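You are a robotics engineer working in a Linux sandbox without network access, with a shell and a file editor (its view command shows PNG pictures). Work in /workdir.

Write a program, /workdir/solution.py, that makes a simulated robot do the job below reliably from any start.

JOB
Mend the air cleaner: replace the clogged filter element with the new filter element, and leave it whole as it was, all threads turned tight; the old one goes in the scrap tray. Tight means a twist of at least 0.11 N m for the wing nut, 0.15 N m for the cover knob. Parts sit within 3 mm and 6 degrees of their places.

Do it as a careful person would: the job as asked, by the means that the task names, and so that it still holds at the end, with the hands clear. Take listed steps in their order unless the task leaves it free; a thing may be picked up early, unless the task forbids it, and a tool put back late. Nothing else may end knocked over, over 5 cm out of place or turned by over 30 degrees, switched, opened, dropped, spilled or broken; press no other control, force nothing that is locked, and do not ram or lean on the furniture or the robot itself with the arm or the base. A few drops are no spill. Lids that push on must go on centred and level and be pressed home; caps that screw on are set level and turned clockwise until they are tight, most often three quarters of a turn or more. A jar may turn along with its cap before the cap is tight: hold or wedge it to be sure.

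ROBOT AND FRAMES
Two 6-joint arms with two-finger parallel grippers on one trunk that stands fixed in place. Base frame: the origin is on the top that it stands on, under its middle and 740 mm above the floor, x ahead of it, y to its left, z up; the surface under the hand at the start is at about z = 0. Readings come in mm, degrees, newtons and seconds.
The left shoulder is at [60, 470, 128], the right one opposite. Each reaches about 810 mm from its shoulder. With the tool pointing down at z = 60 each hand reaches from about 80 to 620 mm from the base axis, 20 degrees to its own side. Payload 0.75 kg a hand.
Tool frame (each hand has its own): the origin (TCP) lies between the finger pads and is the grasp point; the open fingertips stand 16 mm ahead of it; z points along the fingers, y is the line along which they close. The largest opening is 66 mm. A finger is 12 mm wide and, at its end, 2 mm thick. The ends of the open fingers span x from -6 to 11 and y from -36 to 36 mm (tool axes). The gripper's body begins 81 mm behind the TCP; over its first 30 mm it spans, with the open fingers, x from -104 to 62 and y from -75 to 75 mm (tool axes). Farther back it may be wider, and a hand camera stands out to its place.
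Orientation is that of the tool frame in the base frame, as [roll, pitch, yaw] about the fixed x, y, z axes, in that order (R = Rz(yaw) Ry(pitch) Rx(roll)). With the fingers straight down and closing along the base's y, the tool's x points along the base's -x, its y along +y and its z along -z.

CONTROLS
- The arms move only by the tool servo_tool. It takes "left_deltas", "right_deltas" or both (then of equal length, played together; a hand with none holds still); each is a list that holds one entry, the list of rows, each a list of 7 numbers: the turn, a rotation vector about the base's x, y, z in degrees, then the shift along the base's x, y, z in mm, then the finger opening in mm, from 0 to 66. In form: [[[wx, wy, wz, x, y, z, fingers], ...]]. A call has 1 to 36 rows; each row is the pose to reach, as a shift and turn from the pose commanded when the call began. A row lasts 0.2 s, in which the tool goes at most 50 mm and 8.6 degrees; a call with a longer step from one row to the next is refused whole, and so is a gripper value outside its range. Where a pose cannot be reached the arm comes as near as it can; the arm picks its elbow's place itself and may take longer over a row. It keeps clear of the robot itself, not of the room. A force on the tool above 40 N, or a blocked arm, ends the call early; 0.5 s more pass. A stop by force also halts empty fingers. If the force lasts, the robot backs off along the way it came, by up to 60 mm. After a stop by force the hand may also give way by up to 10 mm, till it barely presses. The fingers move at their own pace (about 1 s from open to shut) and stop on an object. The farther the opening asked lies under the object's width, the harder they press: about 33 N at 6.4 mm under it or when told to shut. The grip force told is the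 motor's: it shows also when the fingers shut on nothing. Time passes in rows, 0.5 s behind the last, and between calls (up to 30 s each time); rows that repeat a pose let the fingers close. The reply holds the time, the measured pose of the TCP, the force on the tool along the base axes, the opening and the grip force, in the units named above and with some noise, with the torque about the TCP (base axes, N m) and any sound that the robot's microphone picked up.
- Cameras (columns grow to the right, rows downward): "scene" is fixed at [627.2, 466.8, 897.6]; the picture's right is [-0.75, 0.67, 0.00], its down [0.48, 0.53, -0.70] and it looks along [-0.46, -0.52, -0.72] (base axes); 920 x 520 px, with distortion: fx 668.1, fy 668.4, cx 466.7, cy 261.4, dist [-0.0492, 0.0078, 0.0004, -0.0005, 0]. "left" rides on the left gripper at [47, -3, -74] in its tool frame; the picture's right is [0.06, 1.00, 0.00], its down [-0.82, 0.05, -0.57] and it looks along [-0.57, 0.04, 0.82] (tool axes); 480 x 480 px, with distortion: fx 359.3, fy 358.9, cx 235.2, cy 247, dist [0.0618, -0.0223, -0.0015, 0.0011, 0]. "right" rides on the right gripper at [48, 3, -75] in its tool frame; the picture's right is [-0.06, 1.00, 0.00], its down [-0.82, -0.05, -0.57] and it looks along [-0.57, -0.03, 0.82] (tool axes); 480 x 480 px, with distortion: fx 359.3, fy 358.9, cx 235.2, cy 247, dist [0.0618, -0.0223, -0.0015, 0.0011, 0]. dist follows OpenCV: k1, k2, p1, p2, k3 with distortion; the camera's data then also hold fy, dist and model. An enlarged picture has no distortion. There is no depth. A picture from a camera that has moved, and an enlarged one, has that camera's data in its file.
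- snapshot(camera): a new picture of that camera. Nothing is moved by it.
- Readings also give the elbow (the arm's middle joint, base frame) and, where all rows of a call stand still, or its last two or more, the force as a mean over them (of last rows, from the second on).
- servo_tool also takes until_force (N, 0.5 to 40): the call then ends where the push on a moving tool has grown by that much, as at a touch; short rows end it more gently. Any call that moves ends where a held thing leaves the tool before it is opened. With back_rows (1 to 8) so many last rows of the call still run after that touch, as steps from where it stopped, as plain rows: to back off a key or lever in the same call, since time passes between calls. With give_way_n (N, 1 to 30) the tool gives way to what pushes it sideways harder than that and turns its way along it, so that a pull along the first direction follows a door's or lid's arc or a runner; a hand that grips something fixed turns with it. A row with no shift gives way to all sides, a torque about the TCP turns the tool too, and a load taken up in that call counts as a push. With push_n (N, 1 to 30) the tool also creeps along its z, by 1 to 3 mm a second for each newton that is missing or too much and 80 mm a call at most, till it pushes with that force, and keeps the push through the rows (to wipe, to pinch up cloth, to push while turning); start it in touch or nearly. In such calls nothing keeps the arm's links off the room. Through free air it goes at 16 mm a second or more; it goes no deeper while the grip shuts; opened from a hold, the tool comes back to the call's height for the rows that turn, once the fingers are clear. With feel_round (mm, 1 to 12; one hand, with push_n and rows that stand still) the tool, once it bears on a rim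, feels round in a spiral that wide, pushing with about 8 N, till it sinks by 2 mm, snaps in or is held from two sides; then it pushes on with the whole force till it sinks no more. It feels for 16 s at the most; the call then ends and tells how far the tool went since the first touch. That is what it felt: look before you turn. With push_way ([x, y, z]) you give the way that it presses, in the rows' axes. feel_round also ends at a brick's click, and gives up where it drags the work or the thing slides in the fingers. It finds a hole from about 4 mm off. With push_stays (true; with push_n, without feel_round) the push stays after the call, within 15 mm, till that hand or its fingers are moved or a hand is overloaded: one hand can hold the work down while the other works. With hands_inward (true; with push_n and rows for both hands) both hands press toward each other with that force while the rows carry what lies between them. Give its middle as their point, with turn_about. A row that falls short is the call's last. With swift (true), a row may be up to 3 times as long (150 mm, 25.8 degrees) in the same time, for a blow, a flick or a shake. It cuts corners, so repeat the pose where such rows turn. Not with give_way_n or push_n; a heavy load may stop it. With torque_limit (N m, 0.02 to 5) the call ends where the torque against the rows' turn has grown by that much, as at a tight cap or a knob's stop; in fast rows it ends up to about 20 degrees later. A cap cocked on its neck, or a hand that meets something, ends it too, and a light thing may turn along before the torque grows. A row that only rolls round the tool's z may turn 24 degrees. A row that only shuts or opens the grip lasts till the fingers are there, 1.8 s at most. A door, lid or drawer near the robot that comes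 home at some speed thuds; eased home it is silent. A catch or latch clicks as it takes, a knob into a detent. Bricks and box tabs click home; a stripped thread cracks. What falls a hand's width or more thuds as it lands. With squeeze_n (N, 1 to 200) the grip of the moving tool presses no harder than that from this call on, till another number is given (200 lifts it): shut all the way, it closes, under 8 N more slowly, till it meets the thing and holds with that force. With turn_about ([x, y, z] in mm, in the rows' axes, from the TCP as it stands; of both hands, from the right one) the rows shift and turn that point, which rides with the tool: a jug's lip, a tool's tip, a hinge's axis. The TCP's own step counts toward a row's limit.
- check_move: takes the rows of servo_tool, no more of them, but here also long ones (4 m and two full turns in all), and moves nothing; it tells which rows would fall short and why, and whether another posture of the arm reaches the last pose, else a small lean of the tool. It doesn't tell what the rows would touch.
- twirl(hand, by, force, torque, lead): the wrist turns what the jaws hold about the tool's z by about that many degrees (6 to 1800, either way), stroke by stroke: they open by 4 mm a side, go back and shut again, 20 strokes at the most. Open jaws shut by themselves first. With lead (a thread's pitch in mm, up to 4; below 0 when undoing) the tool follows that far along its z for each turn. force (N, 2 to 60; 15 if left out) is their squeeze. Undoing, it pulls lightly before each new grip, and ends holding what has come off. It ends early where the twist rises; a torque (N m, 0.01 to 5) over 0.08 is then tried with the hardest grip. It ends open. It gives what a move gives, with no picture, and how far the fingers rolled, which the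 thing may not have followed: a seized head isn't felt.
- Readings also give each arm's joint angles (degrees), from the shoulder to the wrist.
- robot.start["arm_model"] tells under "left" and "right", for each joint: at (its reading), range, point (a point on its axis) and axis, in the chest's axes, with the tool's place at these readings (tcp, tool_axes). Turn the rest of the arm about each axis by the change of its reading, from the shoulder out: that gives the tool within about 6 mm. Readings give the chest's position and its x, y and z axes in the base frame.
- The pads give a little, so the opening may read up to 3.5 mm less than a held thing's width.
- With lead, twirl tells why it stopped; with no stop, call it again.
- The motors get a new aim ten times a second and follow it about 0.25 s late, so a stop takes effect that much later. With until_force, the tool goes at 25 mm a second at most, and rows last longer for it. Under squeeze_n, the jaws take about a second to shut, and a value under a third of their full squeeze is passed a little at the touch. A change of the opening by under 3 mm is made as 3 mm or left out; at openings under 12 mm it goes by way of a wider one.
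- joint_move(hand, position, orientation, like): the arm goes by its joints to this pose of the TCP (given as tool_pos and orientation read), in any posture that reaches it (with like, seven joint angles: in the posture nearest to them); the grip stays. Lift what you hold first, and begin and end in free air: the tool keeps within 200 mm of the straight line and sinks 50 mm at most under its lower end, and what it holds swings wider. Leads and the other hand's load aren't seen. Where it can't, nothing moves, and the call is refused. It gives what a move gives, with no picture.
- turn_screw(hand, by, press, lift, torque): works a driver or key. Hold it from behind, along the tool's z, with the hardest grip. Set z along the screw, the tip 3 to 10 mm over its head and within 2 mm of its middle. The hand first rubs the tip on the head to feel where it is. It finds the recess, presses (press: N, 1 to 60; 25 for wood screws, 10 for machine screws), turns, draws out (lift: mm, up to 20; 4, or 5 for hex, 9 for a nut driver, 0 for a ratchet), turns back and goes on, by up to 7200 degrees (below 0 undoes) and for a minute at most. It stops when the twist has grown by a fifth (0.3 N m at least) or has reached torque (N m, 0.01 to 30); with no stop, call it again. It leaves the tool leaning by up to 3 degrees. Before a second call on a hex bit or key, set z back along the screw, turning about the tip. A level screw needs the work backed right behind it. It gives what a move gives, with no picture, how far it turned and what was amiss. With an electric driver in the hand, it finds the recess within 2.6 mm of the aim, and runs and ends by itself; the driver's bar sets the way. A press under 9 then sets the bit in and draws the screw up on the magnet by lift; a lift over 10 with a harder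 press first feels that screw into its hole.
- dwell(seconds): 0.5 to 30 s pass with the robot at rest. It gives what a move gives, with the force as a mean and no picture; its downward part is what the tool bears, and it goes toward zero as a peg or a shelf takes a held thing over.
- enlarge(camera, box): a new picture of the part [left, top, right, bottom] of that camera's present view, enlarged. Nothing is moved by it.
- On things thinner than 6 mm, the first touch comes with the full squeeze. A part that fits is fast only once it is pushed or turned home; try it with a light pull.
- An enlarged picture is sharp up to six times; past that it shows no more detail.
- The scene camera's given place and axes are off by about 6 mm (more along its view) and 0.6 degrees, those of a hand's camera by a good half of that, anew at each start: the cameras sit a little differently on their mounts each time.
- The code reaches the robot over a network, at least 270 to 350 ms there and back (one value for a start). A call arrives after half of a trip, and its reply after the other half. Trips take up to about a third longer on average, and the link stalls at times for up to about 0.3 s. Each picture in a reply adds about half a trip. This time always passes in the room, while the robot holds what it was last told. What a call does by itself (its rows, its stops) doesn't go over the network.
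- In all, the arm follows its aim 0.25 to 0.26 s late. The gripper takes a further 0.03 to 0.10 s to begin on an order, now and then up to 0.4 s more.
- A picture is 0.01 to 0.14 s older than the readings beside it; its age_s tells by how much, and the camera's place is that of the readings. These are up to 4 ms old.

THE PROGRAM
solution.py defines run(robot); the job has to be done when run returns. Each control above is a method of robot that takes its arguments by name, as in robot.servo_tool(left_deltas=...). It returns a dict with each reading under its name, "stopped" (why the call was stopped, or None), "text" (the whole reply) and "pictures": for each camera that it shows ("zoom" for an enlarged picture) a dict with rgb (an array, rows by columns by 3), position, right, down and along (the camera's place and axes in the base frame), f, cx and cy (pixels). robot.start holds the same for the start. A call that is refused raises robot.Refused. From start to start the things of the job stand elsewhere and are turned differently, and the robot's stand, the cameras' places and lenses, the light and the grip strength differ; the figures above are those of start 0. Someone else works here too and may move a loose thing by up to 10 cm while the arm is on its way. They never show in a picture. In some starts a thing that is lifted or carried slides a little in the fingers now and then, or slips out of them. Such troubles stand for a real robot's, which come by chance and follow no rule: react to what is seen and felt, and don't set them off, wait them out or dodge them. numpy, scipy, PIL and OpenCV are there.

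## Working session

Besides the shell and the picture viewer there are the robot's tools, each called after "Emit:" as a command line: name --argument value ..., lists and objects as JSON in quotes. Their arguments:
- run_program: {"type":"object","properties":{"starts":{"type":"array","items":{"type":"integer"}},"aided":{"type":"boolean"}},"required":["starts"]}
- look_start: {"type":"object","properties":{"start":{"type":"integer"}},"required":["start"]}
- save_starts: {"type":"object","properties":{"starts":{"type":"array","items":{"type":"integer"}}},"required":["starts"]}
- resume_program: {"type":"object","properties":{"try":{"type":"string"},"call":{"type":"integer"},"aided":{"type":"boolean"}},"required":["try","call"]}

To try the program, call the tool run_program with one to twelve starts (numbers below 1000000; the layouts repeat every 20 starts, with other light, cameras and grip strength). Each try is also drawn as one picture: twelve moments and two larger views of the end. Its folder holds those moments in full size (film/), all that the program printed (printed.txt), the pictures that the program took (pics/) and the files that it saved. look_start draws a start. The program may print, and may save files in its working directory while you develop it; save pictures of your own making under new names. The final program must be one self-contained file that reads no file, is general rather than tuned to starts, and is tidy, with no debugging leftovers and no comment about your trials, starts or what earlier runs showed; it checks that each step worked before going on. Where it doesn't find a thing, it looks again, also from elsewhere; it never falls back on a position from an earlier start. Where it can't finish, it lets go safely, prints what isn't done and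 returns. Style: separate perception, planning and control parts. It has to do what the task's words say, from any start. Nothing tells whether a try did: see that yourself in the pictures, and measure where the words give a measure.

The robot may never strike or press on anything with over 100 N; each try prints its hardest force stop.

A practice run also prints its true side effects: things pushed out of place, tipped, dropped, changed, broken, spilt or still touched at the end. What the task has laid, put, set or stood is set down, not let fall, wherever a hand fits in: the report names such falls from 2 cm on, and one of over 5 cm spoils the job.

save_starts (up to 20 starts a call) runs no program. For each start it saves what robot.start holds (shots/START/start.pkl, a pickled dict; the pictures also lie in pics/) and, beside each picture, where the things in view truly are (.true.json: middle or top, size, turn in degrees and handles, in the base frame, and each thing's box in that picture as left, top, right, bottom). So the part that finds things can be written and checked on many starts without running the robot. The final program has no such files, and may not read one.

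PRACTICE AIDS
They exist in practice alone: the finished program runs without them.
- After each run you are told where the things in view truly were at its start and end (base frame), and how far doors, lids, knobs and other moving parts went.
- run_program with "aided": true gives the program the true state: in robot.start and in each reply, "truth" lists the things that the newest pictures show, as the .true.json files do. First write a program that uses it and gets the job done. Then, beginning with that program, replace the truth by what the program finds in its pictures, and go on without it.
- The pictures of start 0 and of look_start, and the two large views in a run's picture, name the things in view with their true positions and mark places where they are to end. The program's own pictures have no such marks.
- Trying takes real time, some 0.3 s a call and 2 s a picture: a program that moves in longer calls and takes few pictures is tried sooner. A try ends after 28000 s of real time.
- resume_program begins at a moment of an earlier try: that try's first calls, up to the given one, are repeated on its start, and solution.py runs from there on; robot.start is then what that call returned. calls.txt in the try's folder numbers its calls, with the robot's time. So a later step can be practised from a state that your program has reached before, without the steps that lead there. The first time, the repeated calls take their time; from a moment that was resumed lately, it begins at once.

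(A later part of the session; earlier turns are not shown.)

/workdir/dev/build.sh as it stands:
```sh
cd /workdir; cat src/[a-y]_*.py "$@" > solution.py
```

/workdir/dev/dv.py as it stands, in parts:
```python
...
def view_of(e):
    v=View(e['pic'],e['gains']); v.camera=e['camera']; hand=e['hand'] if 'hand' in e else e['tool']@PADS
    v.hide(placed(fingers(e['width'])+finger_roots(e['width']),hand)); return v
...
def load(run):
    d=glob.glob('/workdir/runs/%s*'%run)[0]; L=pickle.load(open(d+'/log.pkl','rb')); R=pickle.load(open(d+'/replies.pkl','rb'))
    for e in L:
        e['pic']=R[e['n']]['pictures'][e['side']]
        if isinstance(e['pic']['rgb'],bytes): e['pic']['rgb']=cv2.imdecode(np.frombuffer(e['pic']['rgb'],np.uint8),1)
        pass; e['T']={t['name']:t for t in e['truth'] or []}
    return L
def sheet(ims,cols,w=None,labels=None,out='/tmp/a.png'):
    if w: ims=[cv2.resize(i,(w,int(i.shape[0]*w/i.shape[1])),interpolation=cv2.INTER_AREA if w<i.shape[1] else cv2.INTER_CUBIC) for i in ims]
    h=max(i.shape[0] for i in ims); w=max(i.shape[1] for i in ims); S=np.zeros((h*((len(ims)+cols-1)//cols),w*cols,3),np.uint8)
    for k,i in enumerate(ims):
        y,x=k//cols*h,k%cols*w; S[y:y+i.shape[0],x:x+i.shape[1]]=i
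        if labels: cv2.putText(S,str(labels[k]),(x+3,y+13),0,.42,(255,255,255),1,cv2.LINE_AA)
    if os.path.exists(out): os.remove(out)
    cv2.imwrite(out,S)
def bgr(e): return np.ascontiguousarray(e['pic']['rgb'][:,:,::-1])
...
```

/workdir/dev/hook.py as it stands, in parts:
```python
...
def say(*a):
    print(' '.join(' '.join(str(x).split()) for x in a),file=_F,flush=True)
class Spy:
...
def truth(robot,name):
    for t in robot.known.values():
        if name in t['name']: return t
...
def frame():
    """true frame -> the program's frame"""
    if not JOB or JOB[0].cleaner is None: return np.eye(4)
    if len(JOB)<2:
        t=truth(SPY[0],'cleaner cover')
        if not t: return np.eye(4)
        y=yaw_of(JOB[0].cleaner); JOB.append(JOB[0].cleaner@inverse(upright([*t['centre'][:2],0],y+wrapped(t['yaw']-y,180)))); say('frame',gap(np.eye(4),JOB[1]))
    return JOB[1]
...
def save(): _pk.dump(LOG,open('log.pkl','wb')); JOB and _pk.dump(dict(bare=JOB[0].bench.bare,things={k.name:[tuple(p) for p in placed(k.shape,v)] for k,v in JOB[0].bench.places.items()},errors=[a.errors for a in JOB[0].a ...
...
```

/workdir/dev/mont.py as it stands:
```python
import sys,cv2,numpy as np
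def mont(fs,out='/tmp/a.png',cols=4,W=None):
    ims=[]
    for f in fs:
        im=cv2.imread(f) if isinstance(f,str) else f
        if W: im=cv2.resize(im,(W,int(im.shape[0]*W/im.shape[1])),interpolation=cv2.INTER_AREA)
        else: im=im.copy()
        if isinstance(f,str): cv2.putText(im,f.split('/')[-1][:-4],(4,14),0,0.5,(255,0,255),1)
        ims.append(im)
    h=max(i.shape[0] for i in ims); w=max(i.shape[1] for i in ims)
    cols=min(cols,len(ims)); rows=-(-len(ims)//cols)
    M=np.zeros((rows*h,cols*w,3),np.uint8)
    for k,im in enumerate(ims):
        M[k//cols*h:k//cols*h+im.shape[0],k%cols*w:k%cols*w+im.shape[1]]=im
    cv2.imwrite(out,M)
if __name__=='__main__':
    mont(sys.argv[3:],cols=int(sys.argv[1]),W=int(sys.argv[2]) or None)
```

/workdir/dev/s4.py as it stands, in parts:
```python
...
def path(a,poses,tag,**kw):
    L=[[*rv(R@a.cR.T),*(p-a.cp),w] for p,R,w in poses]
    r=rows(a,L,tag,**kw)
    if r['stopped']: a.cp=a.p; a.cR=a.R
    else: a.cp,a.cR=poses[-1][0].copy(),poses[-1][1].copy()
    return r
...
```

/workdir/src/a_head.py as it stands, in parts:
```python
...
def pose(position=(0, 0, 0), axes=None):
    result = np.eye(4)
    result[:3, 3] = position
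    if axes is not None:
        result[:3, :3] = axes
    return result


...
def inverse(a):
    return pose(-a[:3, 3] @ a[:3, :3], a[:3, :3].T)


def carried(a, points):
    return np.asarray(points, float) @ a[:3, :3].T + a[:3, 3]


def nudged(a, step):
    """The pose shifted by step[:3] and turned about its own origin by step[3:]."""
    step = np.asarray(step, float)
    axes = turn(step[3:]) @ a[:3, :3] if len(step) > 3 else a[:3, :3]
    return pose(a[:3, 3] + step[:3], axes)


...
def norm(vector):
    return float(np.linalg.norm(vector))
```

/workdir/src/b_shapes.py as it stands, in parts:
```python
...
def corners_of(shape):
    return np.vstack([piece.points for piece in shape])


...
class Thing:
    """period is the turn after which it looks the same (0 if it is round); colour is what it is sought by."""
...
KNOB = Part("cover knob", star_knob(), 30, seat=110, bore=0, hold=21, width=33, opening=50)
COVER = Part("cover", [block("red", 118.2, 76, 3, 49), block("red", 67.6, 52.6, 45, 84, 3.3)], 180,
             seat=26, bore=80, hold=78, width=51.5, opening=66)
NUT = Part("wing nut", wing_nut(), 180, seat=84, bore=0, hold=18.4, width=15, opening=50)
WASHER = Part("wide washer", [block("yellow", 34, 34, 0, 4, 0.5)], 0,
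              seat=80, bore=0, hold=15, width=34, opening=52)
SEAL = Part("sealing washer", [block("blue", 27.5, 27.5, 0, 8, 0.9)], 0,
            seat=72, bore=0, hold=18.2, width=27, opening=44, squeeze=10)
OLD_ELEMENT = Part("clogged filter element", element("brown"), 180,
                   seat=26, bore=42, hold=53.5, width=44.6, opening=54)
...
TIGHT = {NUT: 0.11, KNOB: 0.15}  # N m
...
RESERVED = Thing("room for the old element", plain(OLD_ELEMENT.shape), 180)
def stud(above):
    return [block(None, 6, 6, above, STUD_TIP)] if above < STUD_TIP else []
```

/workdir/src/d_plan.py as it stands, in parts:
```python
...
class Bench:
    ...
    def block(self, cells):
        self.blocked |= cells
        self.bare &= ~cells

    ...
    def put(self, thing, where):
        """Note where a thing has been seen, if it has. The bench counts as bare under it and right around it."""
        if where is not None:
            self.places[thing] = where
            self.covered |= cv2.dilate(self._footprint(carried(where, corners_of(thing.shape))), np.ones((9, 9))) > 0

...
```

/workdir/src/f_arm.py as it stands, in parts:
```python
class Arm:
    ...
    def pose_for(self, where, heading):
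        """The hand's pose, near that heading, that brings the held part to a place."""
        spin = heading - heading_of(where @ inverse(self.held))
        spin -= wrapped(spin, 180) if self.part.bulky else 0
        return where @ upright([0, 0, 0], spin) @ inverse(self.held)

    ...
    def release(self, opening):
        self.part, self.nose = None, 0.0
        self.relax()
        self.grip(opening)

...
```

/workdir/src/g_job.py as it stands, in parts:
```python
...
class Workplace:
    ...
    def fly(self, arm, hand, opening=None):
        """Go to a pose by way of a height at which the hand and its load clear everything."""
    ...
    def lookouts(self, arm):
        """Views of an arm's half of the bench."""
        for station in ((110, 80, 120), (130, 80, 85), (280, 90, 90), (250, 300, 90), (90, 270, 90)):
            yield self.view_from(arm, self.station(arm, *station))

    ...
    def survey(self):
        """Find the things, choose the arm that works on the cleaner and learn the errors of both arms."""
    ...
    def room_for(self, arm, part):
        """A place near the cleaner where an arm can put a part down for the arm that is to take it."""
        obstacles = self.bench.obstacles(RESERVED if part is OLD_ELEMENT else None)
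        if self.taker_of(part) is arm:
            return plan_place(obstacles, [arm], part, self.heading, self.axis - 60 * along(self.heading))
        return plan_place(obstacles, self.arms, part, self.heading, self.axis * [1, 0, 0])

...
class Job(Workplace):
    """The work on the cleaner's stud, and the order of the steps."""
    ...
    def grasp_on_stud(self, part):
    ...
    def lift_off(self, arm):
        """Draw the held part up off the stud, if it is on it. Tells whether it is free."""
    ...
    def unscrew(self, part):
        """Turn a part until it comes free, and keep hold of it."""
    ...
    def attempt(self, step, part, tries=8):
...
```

```bash
cd /workdir/dev; cat > /tmp/e.py <<'EOF'
import sys; sys.path.insert(0,'/workdir/dev')
from dv import *
ims=[]; lab=[]
for run,name,a,b in (('039_start211','air cleaner cover',222,275),('039_start206','clogged filter element',570,625)):
    L=load(run); E=[e for e in L if a<=e['n']<=b][:6]
    for e in E:
        ims.append(bgr(e)); lab.append('%s %d %s'%(run[4:],e['n'],e['by'][10:34])); t=e['T'].get(name); print(run,e['n'],t and (t['centre'],t['yaw'],t.get('tilt'),t.get('foot_top_z')))
    R=pickle.load(open('/workdir/runs/%s/replies.pkl'%run,'rb')); n=246 if '211' in run else 589
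    print(R[n]['text'])
sheet(ims,4,340,lab)
EOF
python /tmp/e.py
```

```text
039_start211 230 ([220.0, -20.0, 68.0], 90.0, 0, [26.0, 110.0])
039_start211 252 ([224.0, -16.0, 76.0], 99.0, 12, [25.0, 128.0])
039_start211 255 ([224.0, -16.0, 76.0], 99.0, 12, [25.0, 128.0])
039_start211 258 ([224.0, -16.0, 76.0], 99.0, 12, [25.0, 128.0])
039_start211 261 ([224.0, -16.0, 76.0], 99.0, 12, [25.0, 128.0])
039_start211 264 ([224.0, -16.0, 76.0], 99.0, 12, [25.0, 128.0])
time: 373.8
left_tool_pos: [228.3, 392.8, 290.3]
left_orientation: [174.7, 0.6, 139.5]
left_contact_force: [0.6, -0.7, -0.1]
left_torque: [-0.01, -0.02, 0.04]
left_width: 66.1
left_grip_force: 0.0
left_joint angles: [30.2, -32.5, 0.0, 107.8, -5.3, 103.2, -11.6]
left_elbow: [-36.0, 526.0, 412.9]
right_tool_pos: [283.6, -70.4, 219.5]
right_orientation: [-176.7, -2.0, -90.6]
right_contact_force: [0.0, 0.4, -1.0]
right_torque: [0.06, 0.08, 0.05]
right_width: 0.0
right_grip_force: 12.0
right_joint angles: [62.5, 20.4, 0.0, 63.9, -3.9, 96.1, -27.4]
right_elbow: [134.1, -328.1, 389.0]
right joints allow a turn about the tool's z of: [200.0, -140.0]
chest position: [-0.1, 0.1, 128.0]
chest axes: [[1.0, 0.0, 0.0], [0.0, 1.0, 0.0], [0.0, 0.0, 1.0]]
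stopped in row 5 (right hand): the held thing left the tool; the commanded pose is now the measured one
039_start206 573 ([230.0, 70.0, 49.0], -90.0, 0, [26.0, 72.0])
039_start206 595 ([339.0, 18.0, 23.0], -101.0, 90, [0.0, 45.0])
039_start206 598 ([339.0, 18.0, 23.0], -101.0, 90, [0.0, 45.0])
039_start206 601 ([339.0, 18.0, 23.0], -101.0, 90, [0.0, 45.0])
039_start206 604 ([339.0, 18.0, 23.0], -101.0, 90, [0.0, 45.0])
039_start206 607 ([339.0, 18.0, 23.0], -101.0, 90, [0.0, 45.0])
time: 876.0
left_tool_pos: [318.3, 19.8, 191.4]
left_orientation: [176.2, -3.4, 92.5]
left_contact_force: [0.2, -0.1, -0.9]
left_torque: [-0.25, -0.12, -0.03]
left_width: 0.0
left_grip_force: 17.5
left_joint angles: [62.1, 37.5, 0.0, 40.8, -5.1, 103.1, -26.7]
left_elbow: [168.0, 266.9, 330.0]
right_tool_pos: [226.4, -387.6, 289.0]
right_orientation: [-176.0, 0.2, -135.6]
right_contact_force: [0.7, -0.9, -0.2]
right_torque: [-0.02, 0.01, -0.04]
right_width: 66.0
right_grip_force: 0.0
right_joint angles: [30.5, -32.2, 0.0, 107.8, -3.9, 103.3, -14.9]
right_elbow: [-34.0, -525.1, 414.0]
left joints allow a turn about the tool's z of: [140.0, -200.0]
chest position: [0.0, 0.0, 128.1]
chest axes: [[1.0, 0.0, 0.0], [0.0, 1.0, 0.0], [0.0, 0.0, 1.0]]
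stopped in row 5 (left hand): the held thing left the tool; the commanded pose is now the measured one
```

View /tmp/a.png

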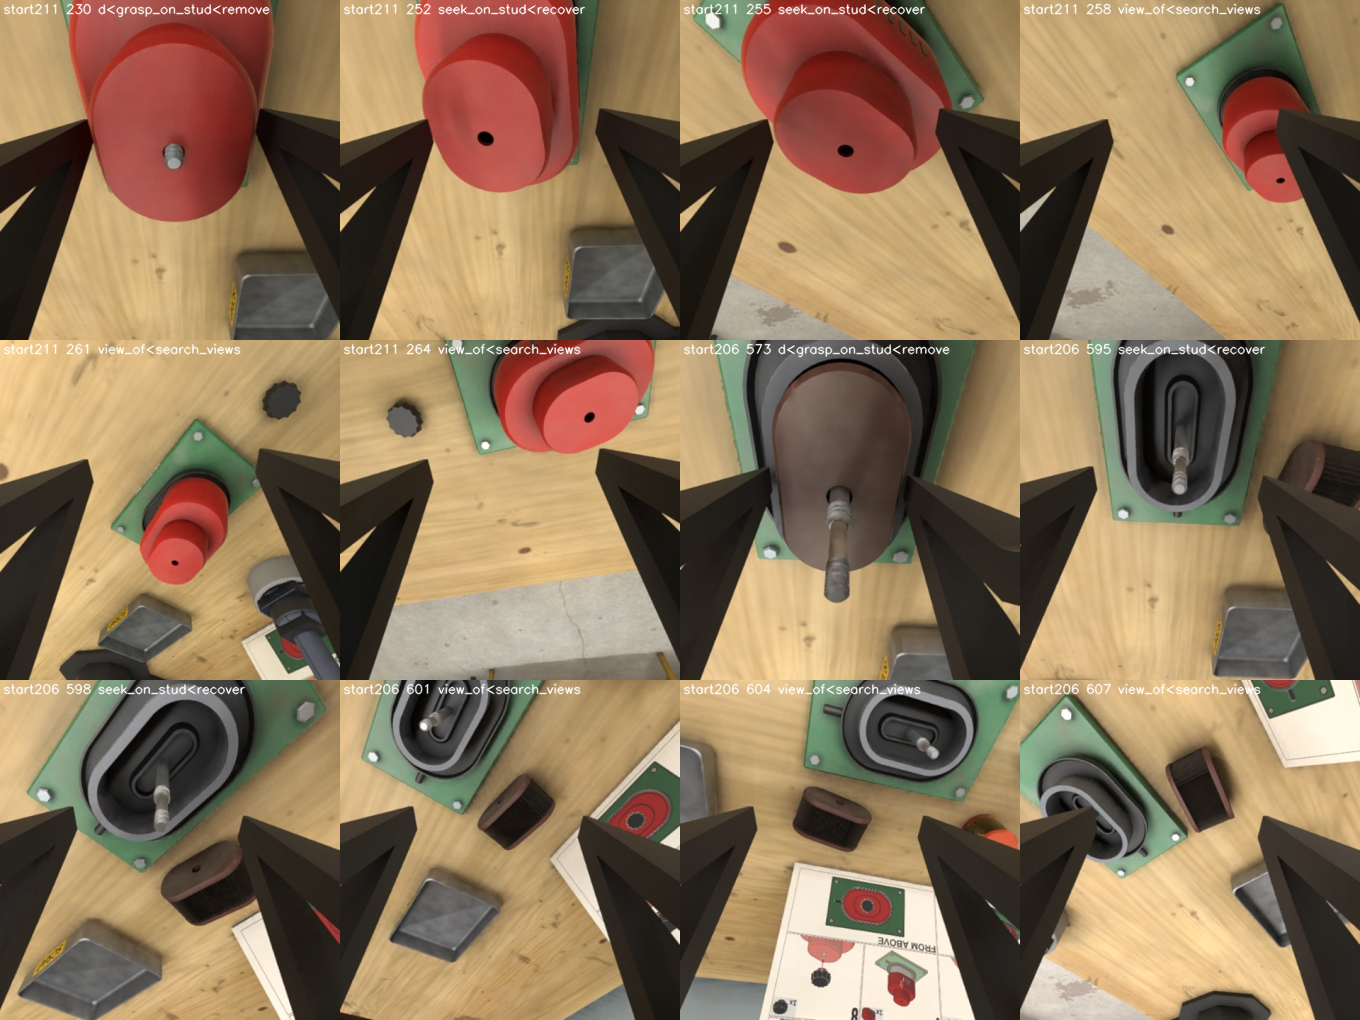

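```bash
cd /workdir
cd dev; python - <<'EOF'
from dv import *
L=load('039_start206'); e=[e for e in L if e['n']==601][0]; print(e['T']['clogged filter element']); print(list(e['T']))
EOF
cat > slip.py <<'EOF'


# ---- dev: let a held part fall in a chosen call ----
DROP=[]   # [row] : the next servo call opens the fingers from that row on and reports the loss
def _spy_get(s,name,_g=Spy.__getattr__):
    f=_g(s,name)
    if name!='servo_tool': return f
    def g(**kw):
        key=[k for k in kw if k.endswith('_deltas')][0]; rows=kw[key][0]
        if not DROP or len(rows)<3: return f(**kw)
        row=DROP.pop(); row=row if row>=0 else max(0,len(rows)+row); row=min(row,len(rows)-1); w=s.last.get(key[:-6]+'width') or 40
        rows=[list(r) for r in rows[:row+3]]
        for r in rows[row:]: r[6]=min(66.,w+12)
        r=dict(f(**{key:[rows]})); r['stopped']='the held thing left the tool'; say('!!! DROPPED at row',row,'of',len(kw[key][0])); return r
    return g
Spy.__getattr__=_spy_get
def seed(robot): return int(abs(sum(robot.start['right_tool_pos'])+robot.start['pictures']['scene']['position'][0]*7)*10)
EOF
cat > m_drop.py <<'EOF'
def run(robot):
    robot=Spy(robot); rng=np.random.default_rng(seed(robot))
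    try:
        j=Job(robot); j.survey(); j.bench.places[RESERVED]=j.room_for(j.arm,OLD_ELEMENT); arm=j.arm
        first=int(rng.integers(0,5)); say('first',first)
        for k,part in enumerate((KNOB,COVER,NUT,WASHER,SEAL,OLD_ELEMENT)):
            if k<first: j.attempt(j.remove,part); continue
            for rep in range(3):
                if part in TIGHT: j.unscrew(part)
                else: j.grasp_on_stud(part)
                j.lift_off(arm); where=j.room_for(arm,part); DROP[:]=[int(rng.integers(1,4))]
                try: j.fly(arm,nudged(arm.pose_for(where,j.heading),[0,0,40]))
                except Trouble: pass
                arm.release(66); robot.dwell(seconds=3); t=None
                for swing in (0,70,-70):
                    v=j.view_of(arm,pose(j.axis if t is None else c),swing); u=truth(robot,'cleaner cover' if part is COVER else part.name)
                    if u in robot.truth: t=u; c=carried(frame(),t['centre'])*[1,1,0]
                if t is None:
                    for v in j.lookouts(arm):
                        u=truth(robot,'cleaner cover' if part is COVER else part.name)
                        if u in robot.truth: t=u; c=carried(frame(),t['centre'])*[1,1,0]; break
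                if t is None: say('FELL',part.name,'unseen'); return
                o=carried(inverse(j.cleaner),c); say('FELL',part.name,np.round(o[:2]),'z',t['foot_top_z'],'tilt',t.get('tilt'),'call',robot.n)
                if norm(o[:2])>3 or t.get('tilt',0)>8: break
                j.raised[part]=t['foot_top_z'][0]-part.seat
            else:
                j.attempt(j.remove,part); continue
            if t['foot_top_z'][0]>20 or part is COVER and norm(o[:2])<60: return
            j.bench.put(Thing('fallen',[block(None,*[np.ptp(corners_of(part.shape),axis=0).max()]*2,0,t['foot_top_z'][1])],0),pose(c))
    except (Trouble,robot.Refused) as t: say('FAILED',t)
    finally: save()
EOF
cd ..; sh dev/build.sh dev/hook.py dev/slip.py dev/m_drop.py; python - <<'EOF'
import pickle,numpy as np
for s in range(20):
    st=pickle.load(open('shots/%d/start.pkl'%s,'rb')); print(s,np.random.default_rng(int(abs(sum(st['right_tool_pos'])+st['pictures']['scene']['position'][0]*7)*10)).integers(0,5),end='; ')
EOF
```

```text
{'name': 'clogged filter element', 'centre': [339.0, 18.0, 23.0], 'size': [83.0, 45.0, 46.0], 'yaw': -101.0, 'tilt': 90, 'foot_top_z': [0.0, 45.0]}
['new filter element', 'foam sleeve', 'air cleaner cover', 'cover knob', 'clogged filter element', 'scrap', 'leaflet', 'scrap tray']
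0 2; 1 0; 2 4; 3 2; 4 4; 5 0; 6 1; 7 1; 8 1; 9 1; 10 2; 11 1; 12 0; 13 4; 14 2; 15 1; 16 4; 17 3; 18 2; 19 4; 
```

```bash
cd /workdir; ls; wc -l src/*; cat dev/slip.py; cat dev/m_drop.py; cat dev/hook.py; cat dev/m_job.py
```

```text
__pycache__
dev
old
pics
runs
shots
solution.py
src
start0
   95 src/a_head.py
  138 src/b_shapes.py
  332 src/c_vision.py
  124 src/d_plan.py
   47 src/e_chain.py
  313 src/f_arm.py
  580 src/g_job.py
   10 src/z_run.py
 1639 total


# ---- dev: let a held part fall in a chosen call ----
DROP=[]   # [row] : the next servo call opens the fingers from that row on and reports the loss
def _spy_get(s,name,_g=Spy.__getattr__):
    f=_g(s,name)
    if name!='servo_tool': return f
    def g(**kw):
        key=[k for k in kw if k.endswith('_deltas')][0]; rows=kw[key][0]
        if not DROP or len(rows)<3: return f(**kw)
        row=DROP.pop(); row=row if row>=0 else max(0,len(rows)+row); row=min(row,len(rows)-1); w=s.last.get(key[:-6]+'width') or 40
        rows=[list(r) for r in rows[:row+3]]
        for r in rows[row:]: r[6]=min(66.,w+12)
        r=dict(f(**{key:[rows]})); r['stopped']='the held thing left the tool'; say('!!! DROPPED at row',row,'of',len(kw[key][0])); return r
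    return g
Spy.__getattr__=_spy_get
def seed(robot): return int(abs(sum(robot.start['right_tool_pos'])+robot.start['pictures']['scene']['position'][0]*7)*10)
def run(robot):
    robot=Spy(robot); rng=np.random.default_rng(seed(robot))
    try:
        j=Job(robot); j.survey(); j.bench.places[RESERVED]=j.room_for(j.arm,OLD_ELEMENT); arm=j.arm
        first=int(rng.integers(0,5)); say('first',first)
        for k,part in enumerate((KNOB,COVER,NUT,WASHER,SEAL,OLD_ELEMENT)):
            if k<first: j.attempt(j.remove,part); continue
            for rep in range(3):
                if part in TIGHT: j.unscrew(part)
                else: j.grasp_on_stud(part)
                j.lift_off(arm); where=j.room_for(arm,part); DROP[:]=[int(rng.integers(1,4))]
                try: j.fly(arm,nudged(arm.pose_for(where,j.heading),[0,0,40]))
                except Trouble: pass
                arm.release(66); robot.dwell(seconds=3); t=None
                for swing in (0,70,-70):
                    v=j.view_of(arm,pose(j.axis if t is None else c),swing); u=truth(robot,'cleaner cover' if part is COVER else part.name)
                    if u in robot.truth: t=u; c=carried(frame(),t['centre'])*[1,1,0]
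                if t is None:
                    for v in j.lookouts(arm):
                        u=truth(robot,'cleaner cover' if part is COVER else part.name)
                        if u in robot.truth: t=u; c=carried(frame(),t['centre'])*[1,1,0]; break
                if t is None: say('FELL',part.name,'unseen'); return
                o=carried(inverse(j.cleaner),c); say('FELL',part.name,np.round(o[:2]),'z',t['foot_top_z'],'tilt',t.get('tilt'),'call',robot.n)
                if norm(o[:2])>3 or t.get('tilt',0)>8: break
                j.raised[part]=t['foot_top_z'][0]-part.seat
            else:
                j.attempt(j.remove,part); continue
            if t['foot_top_z'][0]>20 or part is COVER and norm(o[:2])<60: return
            j.bench.put(Thing('fallen',[block(None,*[np.ptp(corners_of(part.shape),axis=0).max()]*2,0,t['foot_top_z'][1])],0),pose(c))
    except (Trouble,robot.Refused) as t: say('FAILED',t)
    finally: save()


# ---- dev hook ----
import pickle as _pk, sys as _sys
np.set_printoptions(precision=2, suppress=True, linewidth=200)
LOG=[]; _F=open('dev.txt','w'); RESUME=None; CUTAT=-1
def say(*a):
    print(' '.join(' '.join(str(x).split()) for x in a),file=_F,flush=True)
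class Spy:
    def __init__(s,robot):
        s.r=robot; s.start=robot.start; s.Refused=robot.Refused; s.n=0; s.t=0; s.old=[]
        if RESUME:
            import glob
            rec=_pk.load(open(glob.glob('/workdir/runs/%s*/replies.pkl'%RESUME[0])[0],'rb')); [p.update(rgb=cv2.imdecode(np.frombuffer(p['rgb'],np.uint8),1)) for r in rec for p in (r.get('pictures') or {}).values() if isinstance(p['rgb'],bytes)]; s.start=rec[0]; s.old=rec[1:RESUME[1]+1]
        s.rec=[s.start]; s.truth=s.start.get('truth',[]); s.known={t['name']:t for t in s.truth}; SPY[:]=[s]
    def __getattr__(s,name):
        def f(**kw):
            if s.n==CUTAT and not CUT: CUT.append(1); say('===== cut'); raise Cut()
            r=s.old[s.n] if s.n<len(s.old) else getattr(s.r,name)(**kw)
            s.n+=1; s.rec.append(r)
            if 'truth' in r and r.get('pictures'): s.truth=r['truth']; s.known.update({t['name']:t for t in s.truth})
            s.t=r.get('time',s.t); s.last=r
            return r
        return f
SPY=[]; CUT=[]
class Cut(BaseException): pass
def truth(robot,name):
    for t in robot.known.values():
        if name in t['name']: return t
def tr(robot,*names):
    for t in robot.truth:
        if any(n in t['name'] for n in names): say('   TRUE',t['name'],t.get('centre'),'yaw',t['yaw'],'tilt',t.get('tilt'),t.get('foot_top_z'))
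_play=Arm.play
def play(s,rows,**o):
    ok=_play(s,rows,**o); T=s.hand; f=_sys._getframe(1); st=[]
    while f and len(st)<4 and f.f_code.co_name not in('run','<module>'):
        if f.f_code.co_name not in('_step','_follow'): st.append(f.f_code.co_name)
        f=f.f_back
    snd=[l for l in s.robot.last['text'].split('\n') if l and not l.startswith(('left_','right_','chest','time','stops so','stopped')) and 'joints allow' not in l]
    say(s.robot.n,'t%.0f'%s.robot.t,s.side[0],'<'.join(st[:3]),np.round(T[:3,3],1),'h%.0f'%heading_of(T),'tl%.1f'%tilt_of(T),'lag',np.round(s._lag()[[1,2,4]],1),'F',np.round(s.force).astype(int),'Tz',s.torque[2],'w',s.width,(s.stopped or '')[:110],snd or '')
    return ok
Arm.play=play
_look=Arm.look
_anchor=Arm.anchor
def anchor(s):
    a=s.adrift; b=s.hand; _anchor(s)
    if a: say(s.robot.n,'t%.0f'%s.robot.t,s.side[0],'ANCHOR moved',np.round(gap(b,s.hand),1),'adrift',s.adrift,'lag',s._lag())
Arm.anchor=anchor
def callers(k=3,skip=('_step','_follow','<genexpr>','<listcomp>')):
    f=_sys._getframe(2); st=[]
    while f and len(st)<k and f.f_code.co_name not in('run','<module>'):
        if f.f_code.co_name not in skip: st.append(f.f_code.co_name)
        f=f.f_back
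    return '<'.join(st)
def look(s):
    v=_look(s); v.n=s.robot.n
    LOG.append(dict(n=s.robot.n,side=s.side,truth=s.robot.last.get('truth'),camera=v.camera,mount=s.mount,hand=s.hand,read=s.read,width=s.width,by=callers(),tag=s.part.name if s.part else '',gains=v.gains,frame=frame(),seen=[]))
    return v
JOB=[]
def frame():
    """true frame -> the program's frame"""
    if not JOB or JOB[0].cleaner is None: return np.eye(4)
    if len(JOB)<2:
        t=truth(SPY[0],'cleaner cover')
        if not t: return np.eye(4)
        y=yaw_of(JOB[0].cleaner); JOB.append(JOB[0].cleaner@inverse(upright([*t['centre'][:2],0],y+wrapped(t['yaw']-y,180)))); say('frame',gap(np.eye(4),JOB[1]))
    return JOB[1]
THINGS=(*PARTS,SLEEVE,TRAY)
_locate=locate
def locate(view,shape,guess,*a,**k):
    r=_locate(view,shape,guess,*a,**k); p=next((p for p in THINGS if p.shape is shape),None)
    name=p.name if p else 'stack'; t=truth(SPY[0],'cleaner cover' if name=='cover' else name) if SPY else None; d=''
    if t and t in SPY[0].truth and r.support:
        h=(p.height if p else 30)/2; c=carried(inverse(frame()),carried(r.pose,[0,0,h])); per=p.period if p else 180
        d='ERR %s yaw %.1f tilt %.1f/%s'%(np.round(c-t['centre'],1),wrapped(yaw_of(inverse(frame())@r.pose)-t['yaw'],per) if per else 0,tilt_of(r.pose),t.get('tilt'))
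    if r.support and (min(r[1:3])>.5 or 'find' not in callers(1)) or 'find' not in callers(1): say('   SEE',name,callers(2),'c%.2f s%.2f v%.2f'%r[1:4],np.round(r.pose[:3,3],1),'moved',np.round(gap(guess,r.pose),1),d)
    if LOG and getattr(view,'n',0)==LOG[-1]['n']: LOG[-1]['seen'].append((name,guess,r.pose,r[1:3],a,k))
    return r
_ji=Job.__init__
def _j(s,robot): JOB[:]=[s]; _ji(s,robot)
Job.__init__=_j
_ti=Trouble.__init__
def _t(s,*a): say('!!! TROUBLE',callers(4),*a); Exception.__init__(s,*a)
Trouble.__init__=_t
TAG=['']
Arm.look=look
def save(): _pk.dump(LOG,open('log.pkl','wb')); JOB and _pk.dump(dict(bare=JOB[0].bench.bare,things={k.name:[tuple(p) for p in placed(k.shape,v)] for k,v in JOB[0].bench.places.items()},errors=[a.errors for a in JOB[0].arms],cleaner=JOB[0].cleaner),open('bench.pkl','wb')); _pk.dump(squeeze(SPY[0].rec),open("replies.pkl","wb"))
_sur=Bench.surprises
def sur(s,view,p):
    r=_sur(s,view,p)
    if r.any(): say('!!! SURPRISE',callers(4),'view',view.n,'cells',r.sum(),'at',s.cells[r].mean(0),'near',p)
    return r
Bench.surprises=sur
_att=Job.attempt
def att(s,step,part):
    say('=== STEP',step.__name__,part.name,'call',s.robot.n,'t',s.robot.t); r=_att(s,step,part)
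    if step.__name__=='install':
        for t in s.robot.truth:
            if any(k in t['name'] for k in ('element','sleeve','washer','nut','cover')) and norm(carried(frame(),t['centre'])[:2]-s.axis[:2])<20:
                say('   END',t['name'],np.round(carried(frame(),t['centre'])-s.axis,1),'yaw',t['yaw'],'tilt',t.get('tilt'))
    return r
Job.attempt=att
def squeeze(rec):
    for r in rec:
        for p in (r.get('pictures') or {}).values():
            if isinstance(p.get('rgb'),np.ndarray): p['rgb']=cv2.imencode('.png',np.ascontiguousarray(p['rgb']))[1].tobytes()
    return rec
def run(robot):
    robot=Spy(robot)
    try:
        j=Job(robot)
        try: j.mend(); say('DONE',robot.t)
        except (Trouble,robot.Refused) as t: say('FAILED',t)
        j.leave()
    finally: save()
```

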